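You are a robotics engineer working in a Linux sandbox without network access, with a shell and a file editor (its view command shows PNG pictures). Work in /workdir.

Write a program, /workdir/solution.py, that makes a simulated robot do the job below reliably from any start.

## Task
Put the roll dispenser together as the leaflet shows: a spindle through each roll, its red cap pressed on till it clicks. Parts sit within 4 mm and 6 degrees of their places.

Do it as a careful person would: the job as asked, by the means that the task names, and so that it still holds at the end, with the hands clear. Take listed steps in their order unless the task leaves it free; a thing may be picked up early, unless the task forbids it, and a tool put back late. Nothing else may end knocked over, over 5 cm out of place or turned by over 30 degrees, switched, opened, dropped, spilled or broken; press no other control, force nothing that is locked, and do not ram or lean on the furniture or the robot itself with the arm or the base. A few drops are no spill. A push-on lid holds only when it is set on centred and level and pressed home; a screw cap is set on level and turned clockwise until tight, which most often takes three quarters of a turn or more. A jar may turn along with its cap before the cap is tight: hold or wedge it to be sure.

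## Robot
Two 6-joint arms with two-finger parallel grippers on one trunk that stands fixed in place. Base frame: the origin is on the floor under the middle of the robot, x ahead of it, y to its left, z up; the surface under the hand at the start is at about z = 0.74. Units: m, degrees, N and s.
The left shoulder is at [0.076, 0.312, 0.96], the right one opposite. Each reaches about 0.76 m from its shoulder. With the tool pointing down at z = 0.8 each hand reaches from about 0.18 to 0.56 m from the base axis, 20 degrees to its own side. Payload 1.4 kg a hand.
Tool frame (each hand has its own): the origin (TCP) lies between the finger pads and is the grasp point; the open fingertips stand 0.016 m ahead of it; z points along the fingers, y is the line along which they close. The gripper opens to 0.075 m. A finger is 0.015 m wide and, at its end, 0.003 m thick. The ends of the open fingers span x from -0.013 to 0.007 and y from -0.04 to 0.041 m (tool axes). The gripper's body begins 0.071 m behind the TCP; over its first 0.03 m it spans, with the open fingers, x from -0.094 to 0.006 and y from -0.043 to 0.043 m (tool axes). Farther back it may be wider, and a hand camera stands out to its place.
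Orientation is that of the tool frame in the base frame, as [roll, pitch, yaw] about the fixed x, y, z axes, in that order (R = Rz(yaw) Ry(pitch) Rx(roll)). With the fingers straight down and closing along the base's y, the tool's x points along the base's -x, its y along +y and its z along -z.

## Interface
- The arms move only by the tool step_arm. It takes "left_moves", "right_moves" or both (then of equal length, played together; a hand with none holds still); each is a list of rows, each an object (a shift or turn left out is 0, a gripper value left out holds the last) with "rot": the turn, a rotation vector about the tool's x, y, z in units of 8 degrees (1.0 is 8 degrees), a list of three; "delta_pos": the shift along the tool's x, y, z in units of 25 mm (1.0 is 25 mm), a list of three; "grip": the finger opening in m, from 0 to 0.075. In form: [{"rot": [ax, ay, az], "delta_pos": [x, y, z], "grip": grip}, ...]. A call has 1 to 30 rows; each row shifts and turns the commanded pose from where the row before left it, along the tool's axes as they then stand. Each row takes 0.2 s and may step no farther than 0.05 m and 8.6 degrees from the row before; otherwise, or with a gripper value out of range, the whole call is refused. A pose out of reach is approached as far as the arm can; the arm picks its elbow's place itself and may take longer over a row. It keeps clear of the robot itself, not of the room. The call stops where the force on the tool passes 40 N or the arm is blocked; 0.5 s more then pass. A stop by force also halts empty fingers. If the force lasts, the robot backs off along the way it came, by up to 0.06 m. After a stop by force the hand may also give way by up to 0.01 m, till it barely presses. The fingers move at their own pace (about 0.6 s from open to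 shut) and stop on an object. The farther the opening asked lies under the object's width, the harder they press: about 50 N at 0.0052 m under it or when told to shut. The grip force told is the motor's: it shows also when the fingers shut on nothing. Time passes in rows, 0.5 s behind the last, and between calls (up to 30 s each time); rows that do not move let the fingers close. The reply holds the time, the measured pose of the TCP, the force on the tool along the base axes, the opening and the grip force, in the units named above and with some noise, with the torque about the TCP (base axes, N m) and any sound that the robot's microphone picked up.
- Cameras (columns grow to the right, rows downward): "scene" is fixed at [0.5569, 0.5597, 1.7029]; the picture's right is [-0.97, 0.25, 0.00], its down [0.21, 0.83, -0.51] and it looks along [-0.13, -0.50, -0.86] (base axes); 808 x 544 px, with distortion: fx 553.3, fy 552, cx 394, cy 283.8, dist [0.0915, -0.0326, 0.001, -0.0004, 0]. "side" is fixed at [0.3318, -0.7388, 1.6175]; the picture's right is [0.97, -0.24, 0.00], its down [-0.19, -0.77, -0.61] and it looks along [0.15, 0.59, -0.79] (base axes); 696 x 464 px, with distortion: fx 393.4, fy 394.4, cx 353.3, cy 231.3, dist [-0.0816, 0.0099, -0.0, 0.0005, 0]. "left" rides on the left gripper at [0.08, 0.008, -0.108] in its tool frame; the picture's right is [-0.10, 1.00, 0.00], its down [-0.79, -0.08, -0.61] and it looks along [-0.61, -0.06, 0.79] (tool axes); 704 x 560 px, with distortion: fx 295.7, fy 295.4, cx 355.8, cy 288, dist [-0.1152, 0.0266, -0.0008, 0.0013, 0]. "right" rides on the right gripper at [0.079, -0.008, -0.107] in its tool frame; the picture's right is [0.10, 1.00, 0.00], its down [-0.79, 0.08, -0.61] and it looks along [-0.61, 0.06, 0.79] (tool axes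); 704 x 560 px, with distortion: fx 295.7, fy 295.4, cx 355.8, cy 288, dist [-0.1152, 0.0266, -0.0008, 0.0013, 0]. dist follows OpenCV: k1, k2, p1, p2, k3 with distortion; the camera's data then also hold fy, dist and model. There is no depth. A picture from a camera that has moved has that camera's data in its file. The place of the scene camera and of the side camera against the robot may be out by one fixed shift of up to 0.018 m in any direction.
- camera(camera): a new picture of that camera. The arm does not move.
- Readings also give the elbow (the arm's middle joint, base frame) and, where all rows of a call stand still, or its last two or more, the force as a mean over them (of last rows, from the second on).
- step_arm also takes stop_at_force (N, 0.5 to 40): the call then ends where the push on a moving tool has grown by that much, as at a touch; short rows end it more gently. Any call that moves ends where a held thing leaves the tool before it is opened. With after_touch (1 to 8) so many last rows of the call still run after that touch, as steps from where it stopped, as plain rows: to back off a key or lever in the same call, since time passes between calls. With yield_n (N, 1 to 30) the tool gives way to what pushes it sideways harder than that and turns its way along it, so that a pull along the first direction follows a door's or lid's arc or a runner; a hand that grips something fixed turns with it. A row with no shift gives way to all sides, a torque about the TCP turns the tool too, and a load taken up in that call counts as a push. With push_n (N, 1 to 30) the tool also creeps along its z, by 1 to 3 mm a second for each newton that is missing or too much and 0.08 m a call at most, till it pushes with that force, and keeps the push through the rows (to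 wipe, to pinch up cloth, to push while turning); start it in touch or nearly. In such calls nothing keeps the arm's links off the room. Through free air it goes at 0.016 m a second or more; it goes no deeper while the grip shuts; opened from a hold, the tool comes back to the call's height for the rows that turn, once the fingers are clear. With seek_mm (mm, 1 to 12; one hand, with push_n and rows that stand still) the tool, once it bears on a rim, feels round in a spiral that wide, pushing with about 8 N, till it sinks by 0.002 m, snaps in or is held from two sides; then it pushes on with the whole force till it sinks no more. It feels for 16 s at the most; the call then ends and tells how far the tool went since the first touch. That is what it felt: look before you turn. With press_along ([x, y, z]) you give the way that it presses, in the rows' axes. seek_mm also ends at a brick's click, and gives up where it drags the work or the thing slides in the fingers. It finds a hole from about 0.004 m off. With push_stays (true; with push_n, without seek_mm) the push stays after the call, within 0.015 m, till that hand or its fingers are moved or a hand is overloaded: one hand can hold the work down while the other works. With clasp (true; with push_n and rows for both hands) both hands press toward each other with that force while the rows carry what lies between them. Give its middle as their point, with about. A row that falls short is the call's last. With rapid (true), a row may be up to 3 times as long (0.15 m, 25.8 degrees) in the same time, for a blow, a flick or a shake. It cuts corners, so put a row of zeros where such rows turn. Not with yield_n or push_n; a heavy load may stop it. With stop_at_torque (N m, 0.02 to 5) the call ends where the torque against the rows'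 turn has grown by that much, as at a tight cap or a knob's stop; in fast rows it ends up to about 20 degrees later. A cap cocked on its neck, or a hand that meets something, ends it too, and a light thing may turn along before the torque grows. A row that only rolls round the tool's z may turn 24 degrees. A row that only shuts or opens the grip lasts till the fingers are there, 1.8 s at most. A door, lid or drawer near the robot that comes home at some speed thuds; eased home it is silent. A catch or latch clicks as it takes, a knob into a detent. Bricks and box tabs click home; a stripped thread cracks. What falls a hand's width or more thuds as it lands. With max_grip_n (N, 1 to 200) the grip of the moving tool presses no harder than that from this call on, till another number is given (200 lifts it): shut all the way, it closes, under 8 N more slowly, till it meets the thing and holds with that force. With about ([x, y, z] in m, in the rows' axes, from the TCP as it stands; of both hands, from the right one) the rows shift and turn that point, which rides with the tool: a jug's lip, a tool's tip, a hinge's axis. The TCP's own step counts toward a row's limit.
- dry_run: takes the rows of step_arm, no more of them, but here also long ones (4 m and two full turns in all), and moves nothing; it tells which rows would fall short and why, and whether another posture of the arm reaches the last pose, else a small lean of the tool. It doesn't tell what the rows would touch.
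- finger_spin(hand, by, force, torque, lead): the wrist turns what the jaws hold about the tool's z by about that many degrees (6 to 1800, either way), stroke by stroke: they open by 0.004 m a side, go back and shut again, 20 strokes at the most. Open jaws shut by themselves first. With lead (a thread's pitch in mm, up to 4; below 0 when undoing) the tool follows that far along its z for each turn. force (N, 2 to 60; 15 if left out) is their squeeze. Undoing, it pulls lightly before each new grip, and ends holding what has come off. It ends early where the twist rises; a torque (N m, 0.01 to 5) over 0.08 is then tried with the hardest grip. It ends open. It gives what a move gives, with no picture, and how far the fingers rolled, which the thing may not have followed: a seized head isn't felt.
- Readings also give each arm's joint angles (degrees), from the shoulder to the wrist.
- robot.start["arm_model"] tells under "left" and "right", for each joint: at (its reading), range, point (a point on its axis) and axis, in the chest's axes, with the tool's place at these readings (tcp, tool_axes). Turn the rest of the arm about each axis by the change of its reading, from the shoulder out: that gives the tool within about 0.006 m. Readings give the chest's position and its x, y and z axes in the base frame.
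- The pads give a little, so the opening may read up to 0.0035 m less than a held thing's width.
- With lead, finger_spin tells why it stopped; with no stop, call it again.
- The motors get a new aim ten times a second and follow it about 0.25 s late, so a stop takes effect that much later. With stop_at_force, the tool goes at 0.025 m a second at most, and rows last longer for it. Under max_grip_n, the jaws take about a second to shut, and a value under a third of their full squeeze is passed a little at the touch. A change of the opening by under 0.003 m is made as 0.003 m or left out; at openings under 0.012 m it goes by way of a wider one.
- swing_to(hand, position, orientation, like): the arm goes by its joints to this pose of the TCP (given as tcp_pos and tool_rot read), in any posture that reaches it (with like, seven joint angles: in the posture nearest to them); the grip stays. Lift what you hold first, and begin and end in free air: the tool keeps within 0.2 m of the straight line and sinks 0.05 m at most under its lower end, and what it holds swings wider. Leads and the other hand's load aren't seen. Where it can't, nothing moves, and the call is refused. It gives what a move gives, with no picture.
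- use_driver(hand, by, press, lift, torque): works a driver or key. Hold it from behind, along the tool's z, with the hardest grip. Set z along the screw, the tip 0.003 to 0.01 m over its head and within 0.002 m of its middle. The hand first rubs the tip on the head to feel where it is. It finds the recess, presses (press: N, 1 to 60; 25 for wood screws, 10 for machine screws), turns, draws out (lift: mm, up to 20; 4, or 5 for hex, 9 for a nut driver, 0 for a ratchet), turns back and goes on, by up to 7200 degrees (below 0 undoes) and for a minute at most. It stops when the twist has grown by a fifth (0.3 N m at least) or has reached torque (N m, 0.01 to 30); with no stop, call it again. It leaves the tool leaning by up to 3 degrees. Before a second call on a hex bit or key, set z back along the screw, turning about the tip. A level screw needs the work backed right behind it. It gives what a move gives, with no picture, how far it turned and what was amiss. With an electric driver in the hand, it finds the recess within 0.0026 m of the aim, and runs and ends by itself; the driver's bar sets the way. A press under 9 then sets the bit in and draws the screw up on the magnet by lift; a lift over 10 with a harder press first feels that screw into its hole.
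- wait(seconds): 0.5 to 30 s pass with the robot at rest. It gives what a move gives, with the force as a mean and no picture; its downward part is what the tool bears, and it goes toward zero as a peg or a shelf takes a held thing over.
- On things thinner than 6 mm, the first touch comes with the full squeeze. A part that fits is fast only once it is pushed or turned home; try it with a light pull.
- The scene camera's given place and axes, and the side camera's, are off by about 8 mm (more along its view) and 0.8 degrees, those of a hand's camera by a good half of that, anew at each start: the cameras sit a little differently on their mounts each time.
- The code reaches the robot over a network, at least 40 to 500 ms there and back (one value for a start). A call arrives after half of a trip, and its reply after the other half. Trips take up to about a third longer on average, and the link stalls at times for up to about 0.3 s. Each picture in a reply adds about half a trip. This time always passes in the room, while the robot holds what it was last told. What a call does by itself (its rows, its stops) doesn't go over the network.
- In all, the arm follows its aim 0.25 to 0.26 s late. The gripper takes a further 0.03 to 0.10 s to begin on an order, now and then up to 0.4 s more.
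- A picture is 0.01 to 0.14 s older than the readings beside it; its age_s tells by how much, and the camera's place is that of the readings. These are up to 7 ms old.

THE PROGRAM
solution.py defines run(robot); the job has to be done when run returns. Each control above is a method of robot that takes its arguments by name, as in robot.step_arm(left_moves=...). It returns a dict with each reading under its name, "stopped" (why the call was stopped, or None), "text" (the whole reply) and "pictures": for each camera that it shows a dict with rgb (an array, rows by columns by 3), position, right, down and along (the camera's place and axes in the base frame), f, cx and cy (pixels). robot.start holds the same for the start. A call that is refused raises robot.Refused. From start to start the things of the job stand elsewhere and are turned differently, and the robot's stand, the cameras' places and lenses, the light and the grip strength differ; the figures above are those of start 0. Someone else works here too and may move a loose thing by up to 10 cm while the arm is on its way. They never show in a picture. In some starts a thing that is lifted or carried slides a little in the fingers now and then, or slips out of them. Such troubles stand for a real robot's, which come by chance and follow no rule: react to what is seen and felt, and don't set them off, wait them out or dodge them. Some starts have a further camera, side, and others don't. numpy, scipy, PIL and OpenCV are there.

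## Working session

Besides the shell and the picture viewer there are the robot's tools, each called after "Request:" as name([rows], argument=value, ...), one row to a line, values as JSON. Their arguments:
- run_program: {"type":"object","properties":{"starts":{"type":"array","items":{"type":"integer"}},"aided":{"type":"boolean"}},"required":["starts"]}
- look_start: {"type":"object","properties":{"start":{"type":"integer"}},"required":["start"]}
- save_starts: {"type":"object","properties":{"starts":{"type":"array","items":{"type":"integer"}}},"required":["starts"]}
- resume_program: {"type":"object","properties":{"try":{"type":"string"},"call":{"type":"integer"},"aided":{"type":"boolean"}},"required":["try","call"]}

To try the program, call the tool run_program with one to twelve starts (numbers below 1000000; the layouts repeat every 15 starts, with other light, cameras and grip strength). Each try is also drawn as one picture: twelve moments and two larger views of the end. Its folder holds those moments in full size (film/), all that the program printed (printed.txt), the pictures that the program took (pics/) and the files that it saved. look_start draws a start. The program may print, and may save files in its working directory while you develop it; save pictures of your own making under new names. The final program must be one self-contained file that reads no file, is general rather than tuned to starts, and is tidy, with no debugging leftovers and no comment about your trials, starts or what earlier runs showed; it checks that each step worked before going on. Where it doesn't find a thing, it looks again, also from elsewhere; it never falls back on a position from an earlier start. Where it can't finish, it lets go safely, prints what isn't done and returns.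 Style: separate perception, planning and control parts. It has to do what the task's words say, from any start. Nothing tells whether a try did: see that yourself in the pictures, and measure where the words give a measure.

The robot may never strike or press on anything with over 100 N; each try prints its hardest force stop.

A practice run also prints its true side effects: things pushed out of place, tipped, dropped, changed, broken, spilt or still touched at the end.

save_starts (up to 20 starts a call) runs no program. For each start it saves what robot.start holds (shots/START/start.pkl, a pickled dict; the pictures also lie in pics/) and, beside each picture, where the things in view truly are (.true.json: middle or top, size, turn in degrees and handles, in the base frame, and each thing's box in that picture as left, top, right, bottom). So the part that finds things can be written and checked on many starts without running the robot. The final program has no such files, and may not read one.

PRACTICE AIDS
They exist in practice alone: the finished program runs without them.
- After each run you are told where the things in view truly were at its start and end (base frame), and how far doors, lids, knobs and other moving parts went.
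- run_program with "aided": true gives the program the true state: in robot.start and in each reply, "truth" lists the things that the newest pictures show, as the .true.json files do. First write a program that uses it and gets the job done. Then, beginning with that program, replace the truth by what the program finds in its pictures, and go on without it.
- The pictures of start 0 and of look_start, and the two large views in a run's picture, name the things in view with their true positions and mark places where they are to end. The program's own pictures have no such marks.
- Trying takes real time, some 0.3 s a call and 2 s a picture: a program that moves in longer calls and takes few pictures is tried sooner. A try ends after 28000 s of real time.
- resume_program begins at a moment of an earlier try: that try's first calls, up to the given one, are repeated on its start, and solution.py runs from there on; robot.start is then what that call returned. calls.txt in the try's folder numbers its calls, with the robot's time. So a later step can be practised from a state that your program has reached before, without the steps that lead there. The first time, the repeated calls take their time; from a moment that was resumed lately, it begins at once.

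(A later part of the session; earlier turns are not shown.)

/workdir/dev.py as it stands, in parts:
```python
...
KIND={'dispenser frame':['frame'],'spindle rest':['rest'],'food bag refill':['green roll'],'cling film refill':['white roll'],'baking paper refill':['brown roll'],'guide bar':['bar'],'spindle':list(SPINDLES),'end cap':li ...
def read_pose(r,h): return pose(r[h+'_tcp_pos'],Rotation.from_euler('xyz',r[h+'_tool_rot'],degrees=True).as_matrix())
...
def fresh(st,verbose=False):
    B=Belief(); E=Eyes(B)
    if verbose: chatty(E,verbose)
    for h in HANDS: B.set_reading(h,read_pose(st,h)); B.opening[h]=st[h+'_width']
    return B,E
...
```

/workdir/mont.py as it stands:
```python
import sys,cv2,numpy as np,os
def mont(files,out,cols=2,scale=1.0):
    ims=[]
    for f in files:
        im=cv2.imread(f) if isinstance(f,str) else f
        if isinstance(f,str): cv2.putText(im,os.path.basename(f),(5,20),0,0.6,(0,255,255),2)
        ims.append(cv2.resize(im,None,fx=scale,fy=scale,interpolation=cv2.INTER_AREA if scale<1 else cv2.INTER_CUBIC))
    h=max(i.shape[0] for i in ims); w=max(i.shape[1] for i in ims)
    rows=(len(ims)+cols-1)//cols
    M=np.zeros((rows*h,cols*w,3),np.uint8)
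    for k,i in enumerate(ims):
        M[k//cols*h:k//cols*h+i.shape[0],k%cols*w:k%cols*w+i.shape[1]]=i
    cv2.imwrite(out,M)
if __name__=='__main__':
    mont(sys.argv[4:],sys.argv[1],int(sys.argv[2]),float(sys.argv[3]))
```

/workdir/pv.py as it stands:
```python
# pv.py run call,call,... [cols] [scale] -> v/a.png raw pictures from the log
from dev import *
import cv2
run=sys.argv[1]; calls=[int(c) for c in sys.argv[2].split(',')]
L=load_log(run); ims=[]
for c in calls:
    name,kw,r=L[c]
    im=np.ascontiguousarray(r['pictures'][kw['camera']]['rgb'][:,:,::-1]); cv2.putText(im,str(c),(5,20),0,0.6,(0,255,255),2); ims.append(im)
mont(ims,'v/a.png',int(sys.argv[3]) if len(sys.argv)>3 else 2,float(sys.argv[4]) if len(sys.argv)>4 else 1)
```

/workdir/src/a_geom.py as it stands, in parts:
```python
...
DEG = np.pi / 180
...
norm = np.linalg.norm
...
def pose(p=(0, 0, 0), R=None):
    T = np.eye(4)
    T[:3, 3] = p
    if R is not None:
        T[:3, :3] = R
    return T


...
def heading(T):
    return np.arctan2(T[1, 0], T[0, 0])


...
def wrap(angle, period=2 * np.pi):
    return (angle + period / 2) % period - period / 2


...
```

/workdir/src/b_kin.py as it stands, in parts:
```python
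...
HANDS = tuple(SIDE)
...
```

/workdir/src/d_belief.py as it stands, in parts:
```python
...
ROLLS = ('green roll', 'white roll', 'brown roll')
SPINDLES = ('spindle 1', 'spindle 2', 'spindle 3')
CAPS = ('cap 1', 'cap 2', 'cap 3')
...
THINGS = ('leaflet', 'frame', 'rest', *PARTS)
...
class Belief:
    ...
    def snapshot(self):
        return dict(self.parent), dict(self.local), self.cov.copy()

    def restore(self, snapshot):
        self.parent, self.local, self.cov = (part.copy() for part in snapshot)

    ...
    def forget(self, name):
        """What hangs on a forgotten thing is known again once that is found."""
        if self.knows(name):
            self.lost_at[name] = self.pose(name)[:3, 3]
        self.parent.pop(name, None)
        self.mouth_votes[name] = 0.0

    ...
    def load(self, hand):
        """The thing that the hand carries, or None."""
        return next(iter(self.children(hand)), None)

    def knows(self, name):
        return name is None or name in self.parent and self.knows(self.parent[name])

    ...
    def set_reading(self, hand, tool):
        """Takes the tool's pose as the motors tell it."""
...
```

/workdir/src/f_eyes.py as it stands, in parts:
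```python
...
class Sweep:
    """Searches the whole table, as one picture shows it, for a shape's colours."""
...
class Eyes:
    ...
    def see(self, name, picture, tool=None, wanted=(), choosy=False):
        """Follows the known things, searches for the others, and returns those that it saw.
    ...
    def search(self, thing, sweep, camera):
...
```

```bash
cd /workdir && cat > t97.py <<'E'
# margins of first detection: t97.py part nparts victims
from dev import *
part,parts=int(sys.argv[1]),int(sys.argv[2]); victims=sys.argv[3].split(',')
def head(d,n):
    f=open(d+'/log.pkl','rb'); L=[]
    try:
        for _ in range(n): L.append(pickle.load(f))
    except EOFError: pass
    return L
dirs={}
for d in sorted(glob.glob('runs/0*_start*')):
    if d[5:8]>='015' and os.path.exists(d+'/log.pkl') and os.path.exists(d+'/pre3.pkl'):
        L=head(d,1)
        if L[0][2]['time']<1: dirs[d.split('start')[1]]=d
if len(sys.argv)>4: dirs={k:v for k,v in dirs.items() if k in sys.argv[4].split(',')}
last=[]; init=Sweep.__init__
def rec(self,*a): init(self,*a); last[:]=[self]
Sweep.__init__=rec
for s,d in list(dirs.items())[part::parts]:
    L=head(d,17); st=L[0][2]; B,E=fresh(st); TR=[t for t in st.get('truth',[]) if 'centre' in t]
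    looks=[(c,st['pictures'][c],st) for c in ('scene','side','left','right') if c in st['pictures']]
    looks+=[(kw.get('camera'),r['pictures'][kw['camera']] if n=='camera' else None,r) for n,kw,r in L[1:]]
    res={v:'' for v in victims}; 
    for cam,p,r in looks:
        for h in HANDS: B.set_reading(h,read_pose(r,h)); B.opening[h]=r[h+'_width']
        if p is None: continue
        last[:]=[]; E.see(cam,p,read_pose(r,cam) if cam in HANDS else None)
        for v in victims:
            if not last: res[v]+=' '; continue
            snap=B.snapshot(); votes=dict(B.mouth_votes); ref=B.pose(v) if B.knows(v) else None
            for n in [v]+(list(SPINDLES) if v=='rest' else []): B.forget(n)
            ok=E.search(v,last[0],'camera '+cam); mark='.'
            if ok:
                T=B.pose(v); mark=cam[0].upper() if cam!='side' else 'D'
                c=[t for t in TR if v in KIND.get(t['name'],[])]
                if ref is not None:
                    per=180 if v in ROLLS+CAPS+('bar',) else 360
                    if norm((T-ref)[:2,3])>.02 or abs(wrap((heading(T)-heading(ref))/DEG,per))>(25 if v in CAPS else 8): mark='!'
            res[v]+=mark; B.restore(snap); B.mouth_votes=votes
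    print(s,' | '.join('%s %s %d'%(v,res[v],sum(c not in '. !' for c in res[v])) for v in victims),'MISSING' if not all(map(B.knows,THINGS)) else '',[n for n in THINGS if not B.knows(n)] or '',flush=True)
E
export OMP_NUM_THREADS=1 OPENBLAS_NUM_THREADS=1
V="rest,frame,bar,white roll,green roll,brown roll,leaflet"
(timeout 1500 python3 t97.py 0 2 "$V" > m0.txt 2>&1 &) ; (timeout 1500 python3 t97.py 1 2 "$V" > m1.txt 2>&1 &) ; sleep 120; cat m0.txt m1.txt
```

```text
Traceback (most recent call last):
  File "/workdir/t97.py", line 25, in <module>
    for h in HANDS: B.set_reading(h,read_pose(r,h)); B.opening[h]=r[h+'_width']
                                    ~~~~~~~~~^^^^^
  File "/workdir/dev.py", line 14, in read_pose
    def read_pose(r,h): return pose(r[h+'_tcp_pos'],Rotation.from_euler('xyz',r[h+'_tool_rot'],degrees=True).as_matrix())
                                    ~^^^^^^^^^^^^^^
KeyError: 'left_tcp_pos'
Traceback (most recent call last):
  File "/workdir/t97.py", line 25, in <module>
    for h in HANDS: B.set_reading(h,read_pose(r,h)); B.opening[h]=r[h+'_width']
                                    ~~~~~~~~~^^^^^
  File "/workdir/dev.py", line 14, in read_pose
    def read_pose(r,h): return pose(r[h+'_tcp_pos'],Rotation.from_euler('xyz',r[h+'_tool_rot'],degrees=True).as_matrix())
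                                    ~^^^^^^^^^^^^^^
KeyError: 'left_tcp_pos'
```

```bash
cd /workdir && grep -n "TROUBLE\|====" runs/039_start168/trace.txt | tail -12; awk '/==== fit_bar/{f=1} f' runs/039_start168/trace.txt | head -120 | cut -c1-230
```

```text
193:==== adjust('green roll', 0) after call 184 t307
205:==== fit_spindle() after call 195 t324
237:==== fit_cap() after call 226 t371
276:==== fit_cap() after call 257 t415
319:==== fit_cap() after call 291 t459
378:==== fit_bar() after call 338 t534
456:TROUBLE Trouble('the guide bar does not go onto its pegs') ['attempt', 'method', 'fit_bar']
469:==== fit_bar() after call 427 t667
477:TROUBLE Trouble('the bar is no longer in the right hand') ['attempt', 'method', 'fit_bar', 'line_up', 'go', 'travel', 'play', 'play', 'check_loads']
483:==== look_for_fallen('bar',) after call 440 t688
488:==== fit_bar() after call 444 t696
529:==== inspect() after call 486 t769
==== fit_bar() after call 338 t534
  339 t539 hook>go>travel R n11 at[ 683 -204  816] F[-5 -1  2] w74.8 lead[0 0 0 0 0 0] push0   
340 LOOK right by hook 0.3s rest:-6,-4,0/-1 bar:-6,-8,0/-1
  341 t542 go>settle>line R n1 at[ 683 -204  814] F[0 1 2] w74.8 lead[0 0 0 0 0 0] push0   
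  342 t542 go>settle>line R n1 at[ 684 -202  815] F[0 0 0] w74.8 lead[0 0 0 1 0 0] push0   
  343 t544 shift>hook>grip R n1 at[ 684 -201  814] F[ 2 -1  0] w0.0 lead[0 0 0 0 0 0] push0   
  344 t546 shift>hook>line R n8 at[ 724 -195  766] F[-6 -2  2] w0.0 lead[0 0 0 1 0 0] push0   
  345 t550 shift>hook>line R n16 at[ 652 -208  763] F[4 0 0] w0.0 lead[0 0 0 1 0 0] push0   
  346 t551 shift>hook>line R n1 at[ 657 -207  767] F[-4 -2  1] w0.0 lead[0 0 0 1 0 0] push0   
  347 t553 hook>back_off>line R n5 at[ 617 -218  816] F[ 3  1 -2] w0.0 lead[1 0 0 0 0 0] push0   
348 LOOK scene by <genexpr> 0.6s frame:-3,-1,1/-1 rest:-5,-4,0/-1 green:-2,-4,0/-1 white:-2,-2,0/0 brown:-3,-2,0/0 bar:-6,-6,0/-1 s1:-3,-3,-1/179 s2:-3,-3,0/-1 c1:-1,0,1/179 c2:-1,-1,0/-1 c3:0,-3,0/-1
  349 t559 approach>go>travel R n21 at[ 633 -248  825] F[-6  0  1] w35.9 lead[ 0  0  0  0  0 -1] push0   
350 LOOK right by confirm 0.3s rest:-5,-4,0/-1 bar:-6,-8,0/-1
  351 t561 close_in>descend>line R n3 at[ 645 -252  791] F[-5 -1  0] w35.9 lead[0 0 0 0 0 0] push0   
  352 t562 close_in>descend>line R n3 at[ 661 -256  765] F[-6  0  0] w35.9 lead[0 0 0 0 0 0] push0   
  353 t563 descend>settle>line R n1 at[ 657 -255  762] F[5 0 2] w35.9 lead[0 0 0 1 0 0] push0   
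  354 t564 descend>settle>line R n1 at[ 658 -255  765] F[-2  0 -1] w35.9 lead[0 0 0 1 0 0] push0   
  355 t565 take>close_in>grip R n1 at[ 662 -254  769] F[-1  0  2] w19.3 lead[0 0 1 0 0 0] push0   
  356 t567 fetch>lift>line R n5 at[ 657 -255  823] F[-3 -1 -2] w19.3 lead[0 0 0 0 0 0] push0   
  357 t570 park>retire>travel L n13 at[273 419 969] F[2 1 0] w42.0 lead[ 0 -1  0  0  0 -1] push0   
  358 t576 line_up>go>travel R n24 at[268  79 833] F[-2 -3 -1] w19.3 lead[ 0  0 -1  0  0  0] push0 on frame [-84.7 -91.1  72.6] [ 95.3 -90.9  74.5]  
359 LOOK right by line_up 0.6s frame:-3,-2,1/-1 green:-2,-3,0/-1 white:-3,-2,0/-1 brown:-3,-1,0/0 bar:-3,-2,0/0 s3:-3,0,1/-1
  360 t578 settle_load>settle>line R n1 at[269  82 831] F[-2 -2  0] w19.3 lead[0 0 0 0 1 0] push0 on frame [-88.9 -89.1  72.6] [ 91.1 -88.9  72.5]  
  361 t579 settle_load>settle>line R n1 at[271  85 832] F[-2 -3 -1] w19.3 lead[0 0 0 0 0 0] push0 on frame [-91.8 -87.2  74.9] [ 88.2 -87.   73.5]  
  362 t580 settle_load>settle>line R n1 at[268  83 831] F[ 0  0 -1] w19.3 lead[ 0  0 -1  1  0  0] push0 on frame [-90.3 -90.5  72.6] [ 89.7 -90.   72.5]  
  363 t582 method>fit_bar>line R n3 at[271  80 807] F[-3 -3 -1] w19.3 lead[0 0 0 0 0 0] push0 on frame [-86.6 -87.6  48.1] [ 93.4 -88.1  48.9]  
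364 LOOK right by fit_bar 0.6s frame:-3,-2,1/-1 green:-2,-3,0/-1 white:-3,-1,0/-1 brown:-4,-1,0/0 bar:-3,-1,0/0
  365 t584 method>fit_bar>line R n1 at[270  81 804] F[-1 -1  0] w19.3 lead[0 0 0 0 0 0] push0 on frame [-88.3 -88.7  44.3] [ 91.7 -89.   44.8]  
  366 t584 settle_load>settle>line R n1 at[269  82 803] F[-1 -3  0] w19.3 lead[0 0 0 0 0 0] push0 on frame [-89.4 -89.5  43.8] [ 90.6 -89.3  44.2]  
  367 t585 settle_load>settle>line R n1 at[270  83 804] F[-2 -2  0] w19.3 lead[0 0 0 0 0 0] push0 on frame [-90.7 -88.3  45.2] [ 89.3 -88.2  45. ]  
  368 t586 settle_load>settle>line R n1 at[270  82 803] F[0 1 0] w19.3 lead[ 0  0  0  0  0 -1] push0 on frame [-89.6 -89.   44.4] [ 90.4 -88.8  44.5]  
  369 t588 method>fit_bar>line R n4 at[269  83 797] F[ 0 -2 18] w19.3 lead[ 0  1  0 -1  0  0] push0 on frame [-90.8 -89.2  38.9] [ 89.1 -89.2  38.1]  
  370 t590 fit_bar>feel_for>line R n5 at[269  84 797] F[-2 -6 19] w19.1 lead[ 0  1  0 -1  0  0] push0 on frame [-91.5 -89.3  39.4] [ 88.5 -89.3  37.6]  
  371 t592 fit_bar>feel_for>line R n8 at[270  88 797] F[-1 -5 17] w19.1 lead[0 1 0 0 0 0] push0 on frame [-95.4 -87.2  41.2] [ 84.6 -88.1  36.6]  
  372 t593 method>fit_bar>line R n2 at[270  80 805] F[ 0  0 -2] w19.1 lead[ 0  0 -1  1  0  0] push0 on frame [-87.1 -87.6  45.5] [ 92.9 -89.2  46.2]  
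373 LOOK right by fit_bar 0.7s frame:-3,-2,1/-1 green:-2,-2,0/-1 white:-3,-1,0/-1 brown:-4,-1,0/0 bar:-4,0,0/-1
  374 t595 method>fit_bar>line R n2 at[270  80 804] F[ 1  3 -2] w19.1 lead[0 0 0 0 0 0] push0 on frame [-87.2 -88.6  44.5] [ 92.8 -88.3  45.7]  
  375 t596 settle_load>settle>line R n1 at[270  82 805] F[ 1  2 -2] w19.1 lead[ 0  0 -1  0  0  0] push0 on frame [-89.5 -88.2  45.7] [ 90.5 -87.7  45.3]  
  376 t597 settle_load>settle>line R n1 at[269  82 805] F[ 1  2 -1] w19.1 lead[ 0  0 -1  0  0 -1] push0 on frame [-90.2 -89.3  45.6] [ 89.8 -88.6  45.3]  
  377 t599 method>fit_bar>line R n4 at[269  84 797] F[-1 -3 16] w19.1 lead[ 0  1  0 -1  0  0] push0 on frame [-92.4 -88.6  38.5] [ 87.6 -88.8  37.2]  
  378 t601 fit_bar>feel_for>line R n5 at[269  85 797] F[-2 -5 14] w18.9 lead[0 1 0 0 0 0] push0 on frame [-93.6 -88.6  39.6] [ 86.4 -88.9  36.8]  
  379 t603 fit_bar>feel_for>line R n8 at[270  89 796] F[-1 -4 13] w18.9 lead[0 1 0 1 0 0] push0 on frame [-97.2 -86.4  40.8] [ 82.8 -87.2  35.5]  
  380 t604 method>fit_bar>line R n3 at[271  78 806] F[ 1  2 -1] w18.9 lead[ 0  0 -1  1  0  0] push0 on frame [-85.3 -87.2  47.4] [ 94.7 -88.   46.6]  
381 LOOK right by fit_bar 0.6s frame:-3,-2,1/-1 green:-2,-2,0/-1 white:-3,-1,0/-1 brown:-4,0,0/0 bar:-3,-1,0/0 s3:-3,1,1/-1
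  382 t606 method>fit_bar>line R n2 at[270  75 804] F[ 1  2 -1] w18.9 lead[0 0 0 0 0 0] push0 on frame [-82.8 -89.1  42.6] [ 97.1 -89.   45.7]  
  383 t607 settle_load>settle>line R n1 at[270  78 803] F[ 1  0 -1] w18.9 lead[0 0 0 0 1 0] push0 on frame [-86.  -88.6  44. ] [ 94.  -88.4  44.3]  
  384 t608 settle_load>settle>line R n1 at[270  79 804] F[ 0  0 -1] w18.9 lead[ 0  0 -1  0  1 -1] push0 on frame [-86.9 -89.2  44.6] [ 93.1 -88.8  44.5]  
  385 t610 method>fit_bar>line R n4 at[271  81 797] F[ 0 -1 17] w18.9 lead[ 0  1  0 -1  1 -1] push0 on frame [-88.9 -87.4  39.2] [ 91.1 -87.3  37.5]  
  386 t612 fit_bar>feel_for>line R n5 at[270  81 797] F[-2 -4 13] w18.9 lead[ 0  1  0  0  0 -1] push0 on frame [-89.5 -88.5  39.7] [ 90.5 -88.   37.1]  
  387 t614 fit_bar>feel_for>line R n8 at[271  86 797] F[-2 -3 10] w18.9 lead[0 1 0 0 0 0] push0 on frame [-94.3 -86.2  41.9] [ 85.6 -86.4  36.2]  
  388 t615 method>fit_bar>line R n2 at[270  83 807] F[ 0 -1 -2] w18.9 lead[0 0 0 0 0 0] push0 on frame [-90.9 -87.7  47.1] [ 89.1 -87.9  47.6]  
389 LOOK right by fit_bar 0.6s frame:-3,-2,0/-1 green:-2,-2,0/-1 white:-3,-1,0/-1 brown:-4,0,0/0 bar:-3,0,0/0
  390 t617 method>fit_bar>line R n2 at[269  81 803] F[ 2  2 -1] w18.9 lead[0 0 0 0 0 0] push0 on frame [-89.2 -89.1  43. ] [ 90.8 -89.4  44.4]  
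  391 t618 settle_load>settle>line R n1 at[269  85 805] F[-1 -1 -2] w18.9 lead[0 0 0 0 1 0] push0 on frame [-93.4 -88.5  46.2] [ 86.6 -88.5  45.8]  
  392 t619 settle_load>settle>line R n1 at[269  86 805] F[-1 -1  0] w18.9 lead[ 0  0 -1  0  1  0] push0 on frame [-94.2 -88.5  46.7] [ 85.8 -88.5  45.9]  
  393 t620 settle_load>settle>line R n1 at[269  84 803] F[-2 -3  1] w18.9 lead[0 0 0 0 1 0] push0 on frame [-92.8 -89.3  44.1] [ 87.2 -89.2  44.6]  
  394 t622 method>fit_bar>line R n4 at[269  87 797] F[ 0 -1 17] w18.9 lead[ 0  1  0 -1  0  0] push0 on frame [-95.6 -88.9  38.5] [ 84.4 -88.8  37.1]  
  395 t624 fit_bar>feel_for>line R n5 at[269  88 797] F[ 0 -1 18] w18.9 lead[ 0  1  0 -1  0  0] push0 on frame [-97.1 -88.6  39.3] [ 82.9 -88.5  36.6]  
  396 t626 fit_bar>feel_for>line R n8 at[270  91 796] F[-2 -5 13] w18.9 lead[0 1 0 1 0 0] push0 on frame [-100.5  -86.9   41.5] [ 79.4 -87.2  35.1]  
  397 t627 method>fit_bar>line R n3 at[273  80 806] F[ 2  3 -1] w18.9 lead[0 0 0 0 0 0] push0 on frame [-88.  -84.8  46.5] [ 92.  -85.2  47.2]  
398 LOOK right by fit_bar 0.6s frame:-3,-2,0/-1 green:-2,-2,0/-1 white:-3,-1,0/-1 brown:-4,0,0/0 bar:-3,0,0/-1 s3:-3,1,1/-1
  399 t630 method>fit_bar>line R n2 at[272  79 803] F[ 2  3 -1] w18.9 lead[0 0 0 0 1 0] push0 on frame [-87.9 -85.5  44. ] [ 92.1 -86.2  45.1]  
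  400 t630 settle_load>settle>line R n1 at[273  81 804] F[ 0  0 -1] w18.9 lead[ 0  0 -1  0  1  0] push0 on frame [-89.7 -85.3  45.8] [ 90.3 -85.4  45.6]  
  401 t631 settle_load>settle>line R n1 at[272  82 804] F[-1 -2  0] w18.9 lead[0 0 0 0 1 0] push0 on frame [-90.7 -85.7  45.8] [ 89.3 -85.8  45.6]  
  402 t632 settle_load>settle>line R n1 at[273  82 804] F[-1 -1 -1] w18.9 lead[0 0 0 0 1 0] push0 on frame [-90.7 -84.8  46.3] [ 89.3 -85.   45.7]  
  403 t634 method>fit_bar>line R n4 at[272  85 796] F[ 0 -1 20] w18.9 lead[0 1 0 0 0 0] push0 on frame [-93.7 -86.1  39.9] [ 86.2 -85.5  36.4]  
  404 t636 fit_bar>feel_for>line R n5 at[271  87 796] F[-3 -6 17] w18.9 lead[ 0  1  0  0 -1  0] push0 on frame [-95.7 -87.7  40.9] [ 84.2 -86.3  35.8]  
  405 t638 fit_bar>feel_for>line R n8 at[272  90 796] F[-2 -4 15] w18.9 lead[ 0  1  0  2 -1  0] push0 on frame [-98.8 -85.9  43. ] [ 81.  -84.9  34.8]  
  406 t639 method>fit_bar>line R n3 at[270  80 805] F[ 1  3 -2] w18.9 lead[0 0 0 1 0 0] push0 on frame [-88.6 -88.3  47.2] [ 91.4 -88.4  46.6]  
407 LOOK right by fit_bar 0.5s frame:-3,-2,0/-1 green:-3,-2,0/-1 white:-3,-1,0/-1 brown:-4,0,0/0 bar:-3,1,1/-1 s3:-3,1,1/-1
  408 t642 method>fit_bar>line R n2 at[267  79 804] F[ 1  2 -1] w18.9 lead[0 0 0 0 0 0] push0 on frame [-88.8 -90.9  45.2] [ 91.2 -91.6  45.8]  
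  409 t642 settle_load>settle>line R n1 at[266  79 803] F[2 1 0] w18.9 lead[0 0 0 1 0 0] push0 on frame [-89.3 -91.7  45. ] [ 90.7 -92.2  44.6]  
  410 t643 settle_load>settle>line R n1 at[266  80 804] F[-2 -2  0] w18.9 lead[1 0 0 0 0 0] push0 on frame [-89.7 -92.3  46.1] [ 90.3 -92.4  46.4]  
  411 t644 settle_load>settle>line R n1 at[265  80 803] F[ 0 -2  0] w18.9 lead[1 0 0 0 0 0] push0 on frame [-89.8 -93.3  44.6] [ 90.2 -92.9  45.2]  
  412 t646 method>fit_bar>line R n4 at[266  87 796] F[-1 -3 17] w18.9 lead[ 0  1  0  0 -1  0] push0 on frame [-97.  -91.9  41.5] [ 82.9 -90.6  36.3]  
  413 t648 fit_bar>feel_for>line R n5 at[267  87 796] F[-3 -6 16] w18.9 lead[ 0  1  0  0 -1  0] push0 on frame [-97.6 -90.9  41.8] [ 82.3 -90.1  36.1]  
  414 t650 fit_bar>feel_for>line R n8 at[267  91 796] F[-1 -4 15] w18.9 lead[ 0  1  0  2 -1  0] push0 on frame [-101.7  -89.6   43.7] [ 78.1 -89.   35.1]  
  415 t651 method>fit_bar>line R n3 at[269  77 828] F[ 0 -1 -2] w18.9 lead[ 0  0 -1  1  0  0] push0 on frame [-87.  -88.2  69.8] [ 93.  -89.3  70.2]  
TROUBLE Trouble('the guide bar does not go onto its pegs') ['attempt', 'method', 'fit_bar']
  416 t652 attempt>empty_hand>exert L n1 at[273 418 969] F[0 0 1] w42.0 lead[ 0  0  0  0  0 -1] push0   
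  417 t653 attempt>empty_hand>exert R n1 at[270  78 828] F[ 0  0 -1] w18.9 lead[ 0  0 -1  1  0  0] push0 on frame [-87.1 -87.9  69.8] [ 92.9 -89.1  70.3]  
  418 t657 lay_down>go>travel R n11 at[ 282 -242  820] F[-2  0 -1] w18.9 lead[0 0 0 0 1 0] push0   
419 LOOK right by lay_down 0.4s frame:-3,-2,1/-1 rest:-6,-4,0/-1 green:-2,-2,0/-1 brown:-4,0,1/0 bar:-6,-1,2/-1 s1:-3,-2,-1/179 s2:-4,-3,0/-1
  420 t659 empty_hand>lay_down>line R n3 at[ 281 -241  781] F[-1  2  1] w18.9 lead[0 0 0 0 1 0] push0   
  421 t660 empty_hand>lay_down>line R n2 at[ 281 -235  768] F[0 0 9] w18.9 lead[ 0  0  0  0 -2  0] push0   
  422 t661 lay_down>let_go>grip R n1 at[ 280 -239  766] F[ 1  0 -1] w35.9 lead[1 0 0 0 0 0] push0   
  423 t663 let_go>back_off>line R n5 at[ 281 -269  823] F[ 0  1 -1] w35.9 lead[1 0 0 0 0 0] push0   
424 LOOK right by confirm 0.4s frame:-3,-2,0/-1 rest:-6,-5,0/-1 brown:-4,0,0/0 bar:-7,-2,0/-1 s2:-4,-4,0/-1
  425 t667 park>retire>travel R n12 at[ 271 -421  969] F[-2  0 -1] w35.9 lead[0 0 0 1 0 0] push0   
426 LOOK scene by take_stock 0.4s frame:-3,-2,1/-1 rest:-6,-5,0/-1 green:-2,-3,0/-1 white:-3,-1,1/-1 brown:-3,-1,0/0 bar:-7,-2,0/-1 s2:-3,-4,0/-1 c1:-2,-1,1/179 c2:-1,-2,0/-1 c3:-1,-3,0/-1
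427 LOOK side by take_stock 0.3s frame:-3,-2,1/-1 rest:-6,-5,0/-1 green:-2,-3,0/-1 white:-3,-1,1/-1 brown:-3,-1,0/0 c1:-2,-1,1/179
==== fit_bar() after call 427 t667
  428 t672 approach>go>travel R n15 at[ 281 -205  828] F[0 0 0] w35.9 lead[ 1  0  0  0  0 -1] push0   
429 LOOK right by confirm 0.3s rest:-6,-5,0/-1 bar:-7,-2,0/0
  430 t674 close_in>descend>line R n3 at[ 282 -203  794] F[ 1 -2  1] w35.9 lead[ 1  0  0  0  0 -1] push0   
  431 t675 close_in>descend>line R n3 at[ 281 -202  763] F[ 0 -1  2] w35.9 lead[ 1  0  0  0  0 -1] push0   
  432 t676 take>close_in>grip R n1 at[ 281 -202  762] F[0 0 3] w19.1 lead[1 0 0 0 0 0] push0   
  433 t678 fetch>lift>line R n5 at[ 280 -202  822] F[ 0  0 -2] w19.1 lead[ 1  0 -1  1  0  0] push0   
  435 t683 line_up>go>travel R n25 at[308 -57 859] F[0 0 0] w0.0 lead[0 0 0 0 0 0] push0   
TROUBLE Trouble('the bar is no longer in the right hand') ['attempt', 'method', 'fit_bar', 'line_up', 'go', 'travel', 'play', 'play', 'check_loads']
  436 t684 attempt>empty_hand>exert L n1 at[273 418 969] F[0 0 0] w42.0 lead[ 0  0  0  0  0 -1] push0   
  437 t685 attempt>empty_hand>exert R n1 at[308 -57 859] F[0 0 0] w0.0 lead[0 0 0 0 0 0] push0   
  438 t688 park>retire>travel R n12 at[ 270 -421  971] F[3 0 0] w0.0 lead[0 0 0 0 0 0] push0   
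439 LOOK scene by take_stock 1.0s frame:-3,-2,1/-1 rest:-6,-5,0/-1 green:-2,-3,0/-1 white:-3,-1,1/-1 brown:-3,-1,0/0 s1:-3,-3,-1/179 s2:-3,-4,0/-1 c1:-2,0,1/179 c2:-1,-1,0/-1 c3:-1,-3,0/-1
440 LOOK side by take_stock 0.8s frame:-3,-2,1/-1 rest:-6,-5,0/-1 green:-2,-3,1/-1 white:-2,-1,1/-1 brown:-3,-1,0/0 c1:-2,-1,1/179
==== look_for_fallen('bar',) after call 440 t688
441 LOOK scene by look_from_afar 0.6s frame:-3,-2,1/-1 rest:-6,-5,0/-1 green:-2,-3,1/-1 white:-2,-1,1/-1 brown:-3,-1,0/0 bar:-5,0,1/-1 s2:-3,-4,0/-1 c1:-2,0,1/179 c2:-1,-1,0/-1 c3:-1,-3,0/-1
442 LOOK side by look_from_afar 0.6s frame:-3,-2,1/-1 rest:-6,-5,0/-1 green:-2,-3,1/-1 white:-2,-1,1/0 brown:-3,-1,0/0 c1:-2,0,1/179
  443 t696 look_at>go>travel R n11 at[ 320  -82 1002] F[-2 -2 -1] w75.0 lead[0 0 0 0 0 0] push0   
444 LOOK right by look_at 5.7s frame:-3,-2,1/-1 rest:-6,-4,0/-1 green:-2,-3,1/-1 white:-2,-2,1/-1 brown:-3,-1,0/-1 bar:-9,5,-13/-1 s1:-3,-2,-1/179 s2:-3,-3,0/-1 s3:-2,0,0/-1 c1:-2,-1,0/179 c2:-1,-2,0/-1 c3:-1,-3,0/-1
==== fit_bar() after call 444 t696
  445 t706 approach>go>travel R n11 at[315 -70 822] F[ 0 -1  1] w35.9 lead[0 0 0 0 0 0] push0   
446 RETAKE right 1.2s
448 LOOK right by confirm 6.1s frame:-3,-2,1/-1 rest:-6,-4,0/-1 green:-2,-3,1/-1 white:-2,-2,1/-1 brown:-3,-1,0/-1 bar:-7,-1,1/-1
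  449 t717 go>settle>line R n1 at[313 -77 830] F[ 2  2 -1] w35.9 lead[0 0 0 0 0 0] push0   
  450 t718 go>settle>line R n1 at[315 -76 833] F[2 1 0] w35.9 lead[0 0 0 0 0 0] push0   
451 LOOK right by confirm 0.5s frame:-3,-2,1/-1 rest:-6,-4,0/-1 green:-2,-2,1/-1 white:-2,-1,1/-1 brown:-3,-1,0/0 bar:-6,-1,2/-1 s1:-3,-1,-1/179
  452 t721 close_in>descend>line R n3 at[317 -76 800] F[-1 -2  1] w35.9 lead[0 0 0 0 0 0] push0   
  453 t722 close_in>descend>line R n3 at[316 -77 770] F[-1  0  0] w35.9 lead[0 0 0 0 0 0] push0   
  454 t723 descend>settle>line R n1 at[317 -76 768] F[ 2  1 -1] w35.9 lead[0 0 0 0 0 0] push0   
```

```bash
cd /workdir && sed -i 's/for h in HANDS: B.set_reading(h,read_pose(r,h)); B.opening\[h\]=r\[h+._width.\]/for h in HANDS if "left_width" in r else (): B.set_reading(h,read_pose(r,h)); B.opening[h]=r[h+"_width"]/; s/E.see(cam,p,read_pose(r,cam) if cam in HANDS else None)/E.see(cam,p,read_pose(r,cam) if cam in HANDS and "left_width" in r else None)/' t97.py
export OMP_NUM_THREADS=1 OPENBLAS_NUM_THREADS=1
V="rest,frame,bar,white roll,green roll,brown roll,leaflet"
(timeout 2500 python3 t97.py 0 2 "$V" > m0.txt 2>&1 &) ; (timeout 2500 python3 t97.py 1 2 "$V" > m1.txt 2>&1 &) ; awk '/==== fit_bar.. after call 444/{f=1} f' runs/039_start168/trace.txt | sed -n 12,60p | cut -c1-230; python3 pv.py 039_start168 350,359,364,373,398,407 3 0.9
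```

```text
  456 t726 carry>lift>line R n5 at[316 -76 827] F[ 0  1 -2] w21.0 lead[0 0 0 0 0 0] push0 on frame [ 178.6 -151.3   71.1] [202.9  27.1  68.7]  
  457 t729 lay_down>go>travel R n12 at[ 362 -375  816] F[-2  2  0] w21.0 lead[0 0 0 0 1 0] push0   
458 LOOK right by lay_down 0.5s frame:-3,-2,1/-1 rest:-6,-5,0/-1 green:-2,-2,0/-1 bar:-12,-8,3/0 s1:-3,-1,-1/179 s2:-3,-3,0/-1
  459 t731 carry>lay_down>line R n3 at[ 365 -372  776] F[0 0 0] w21.0 lead[0 0 0 0 1 0] push0   
  460 t733 carry>lay_down>line R n3 at[ 366 -369  763] F[-2  1  4] w21.0 lead[ 0  0  0  0 -1  0] push0   
  461 t734 lay_down>let_go>grip R n1 at[ 366 -369  762] F[ 0 -2  2] w25.8 lead[ 0  0  0 -1 -1  0] push0   
  462 t736 let_go>back_off>line R n6 at[ 337 -420  792] F[-1  1  1] w26.0 lead[0 0 0 1 0 0] push0   
463 LOOK right by confirm 0.5s frame:-3,-2,1/-1 rest:-6,-5,0/-1 green:-2,-3,0/-1 bar:-10,-4,0/-1 s1:-3,-1,-1/179 s2:-3,-2,0/-1
  464 t739 approach>go>travel R n9 at[ 372 -357  828] F[ 2  0 -1] w35.9 lead[0 0 0 0 0 0] push0   
465 LOOK right by confirm 0.2s rest:-6,-5,0/-1 bar:-10,-4,0/0
  466 t741 close_in>descend>line R n3 at[ 374 -357  795] F[1 0 1] w35.9 lead[0 1 0 0 0 0] push0   
  467 t743 close_in>descend>line R n3 at[ 373 -357  762] F[-1  0  1] w35.9 lead[0 0 0 0 0 0] push0   
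  468 t744 take>close_in>grip R n1 at[ 372 -357  762] F[-1 -1  2] w19.1 lead[0 0 0 0 0 0] push0   
  469 t746 fetch>lift>line R n5 at[ 373 -357  820] F[-1  0 -3] w19.1 lead[0 0 0 0 0 0] push0   
  470 t750 line_up>go>travel R n18 at[264 110 829] F[-2 -6  0] w19.1 lead[0 0 0 0 0 0] push0 on frame [ 89.2 -90.7  76.7] [-90.8 -90.8  77.5]  
471 LOOK right by line_up 0.5s frame:-3,-2,0/-1 green:-2,-3,0/-1 white:-3,-2,1/-1 brown:-4,-1,0/-1 bar:-3,-2,1/-1 c2:-1,-2,0/-1 c3:-1,-3,0/-1
  472 t752 settle_load>settle>line R n1 at[265 110 825] F[-2 -3 -1] w19.1 lead[0 0 0 0 0 0] push0 on frame [ 90.  -89.4  73. ] [-90.  -90.   73.8]  
  473 t753 method>fit_bar>line R n3 at[265 109 802] F[0 0 2] w19.1 lead[ 0  1 -1  1  0  0] push0 on frame [ 90.6 -89.9  50.3] [-89.4 -90.5  51.1]  
474 LOOK right by fit_bar 0.7s frame:-3,-2,0/-1 green:-2,-3,0/-1 white:-3,-2,1/-1 brown:-4,-1,0/-1 bar:-3,-1,0/-1
  475 t755 method>fit_bar>line R n1 at[267 109 797] F[-2 -3  0] w19.1 lead[0 0 0 0 0 0] push0 on frame [ 91.  -88.7  44.8] [-89.  -88.6  44.4]  
  476 t756 settle_load>settle>line R n1 at[267 110 796] F[-2 -4 -1] w19.1 lead[0 0 0 0 0 0] push0 on frame [ 89.9 -88.8  44. ] [-90.1 -88.1  44.1]  
  477 t757 settle_load>settle>line R n1 at[266 110 797] F[ 2  4 -1] w19.1 lead[0 0 0 0 0 0] push0 on frame [ 89.9 -89.1  44.5] [-90.1 -88.4  44.4]  
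  478 t758 settle_load>settle>line R n1 at[266 109 797] F[-1 -3  0] w19.1 lead[0 0 0 0 0 0] push0 on frame [ 90.7 -88.9  45.5] [-89.3 -88.9  45.1]  
  479 t760 method>fit_bar>line R n4 at[264 110 782] F[ 0 -1  1] w19.1 lead[ 0  0  0 -1  0  0] push0 on frame [ 89.8 -90.4  30.4] [-90.2 -90.9  29.7]  
  480 t761 method>fit_bar>line R n2 at[264 110 776] F[ 0 -1  5] w19.1 lead[ 0  0  0 -1  0  0] push0 on frame [ 89.7 -90.4  24.5] [-90.3 -91.   24.1]  
481 LOOK right by fit_bar 0.5s frame:-3,-2,0/-1 green:-2,-2,0/-1 white:-3,-2,1/-1 brown:-4,-1,0/0 bar:-3,-1,-1/-1
  482 t763 fit_bar>let_go>grip R n1 at[266 110 773] F[1 1 1] w26.0 lead[0 0 0 0 0 0] push0   
  483 t765 let_go>back_off>line R n5 at[265 110 835] F[ 0  0 -1] w26.0 lead[ 0  0 -1  1  0  0] push0   
484 RETAKE right 0.7s
486 LOOK right by confirm 0.6s frame:-3,-2,1/-1 green:-2,-2,0/-1 white:-3,-1,1/-1 brown:-4,-1,0/0 bar:-6,-1,0/-1 c3:-1,-3,0/-1
==== inspect() after call 486 t769
  487 t774 park>retire>travel R n18 at[ 269 -419  971] F[ 2 -1  1] w26.0 lead[0 0 0 0 0 0] push0   
  488 t778 look_at>go>travel L n14 at[361 281 861] F[0 0 1] w75.0 lead[ 0  0  0  1  1 -1] push0   
489 LOOK left by look_at 0.7s frame:-3,-2,0/-1 green:-2,-4,0/-1 white:-3,-2,1/-1 brown:-4,-2,0/0 bar:-5,-1,-1/-1 c1:-2,-1,0/179 c2:-2,-2,0/-1 c3:-1,-3,0/-1
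  490 t782 park>retire>travel L n14 at[274 416 966] F[-1 -1 -1] w75.0 lead[ 1 -1  0  0  0 -1] push0   
491 LOOK scene by look_from_afar 0.6s frame:-3,-2,0/-1 rest:-6,-5,0/-1 green:-2,-4,0/-1 white:-3,-2,1/-1 brown:-4,-1,0/0 bar:-4,-2,-1/-1 c1:-2,-1,0/179 c2:-1,-2,0/-1 c3:-1,-3,0/-1
492 LOOK side by look_from_afar 0.5s frame:-3,-2,1/-1 rest:-6,-5,0/-1 green:-2,-3,0/-1 white:-3,-2,1/-1 brown:-3,-1,0/0 bar:-4,-2,-1/-1 c1:-2,-1,0/179 c2:-1,-2,0/-1
  493 t785 attempt>empty_hand>exert L n1 at[274 416 966] F[ 0 -1 -1] w75.0 lead[0 0 0 0 0 0] push0   
  494 t786 attempt>empty_hand>exert R n1 at[ 269 -419  971] F[ 1 -1  0] w26.0 lead[ 0  0  0 -1  0  0] push0   
END 494 leaflet:(734,86,741/-92) frame:-3,-2,1/-1 rest:-6,-5,0/-1 green:-2,-3,0/-1 white:-3,-2,1/-1 brown:-3,-1,0/0 bar:-4,-2,-1/-1 s1:-3,-1,-1/179 s2:-3,-3,0/-1 s3:-2,0,0/-1 c1:-2,-1,0/179 c2:-1,-2,0/-1 c3:-1,-3,0/-1
    green roll [ 0.4 76.5 35.7]
    white roll [-0.5 16.4 36.1]
    brown roll [ -1.3 -44.8  35.8]
    bar [ -0.2 -89.6  24.1]
    spindle 1 [ 2.8 16.3 34.6]
    spindle 2 [ 3.5 76.7 35.1]
    spindle 3 [  2.7 -43.3  36. ]
    cap 1 [-127.8  -44.5   36.1]
    cap 2 [-127.1   15.8   35.7]
```

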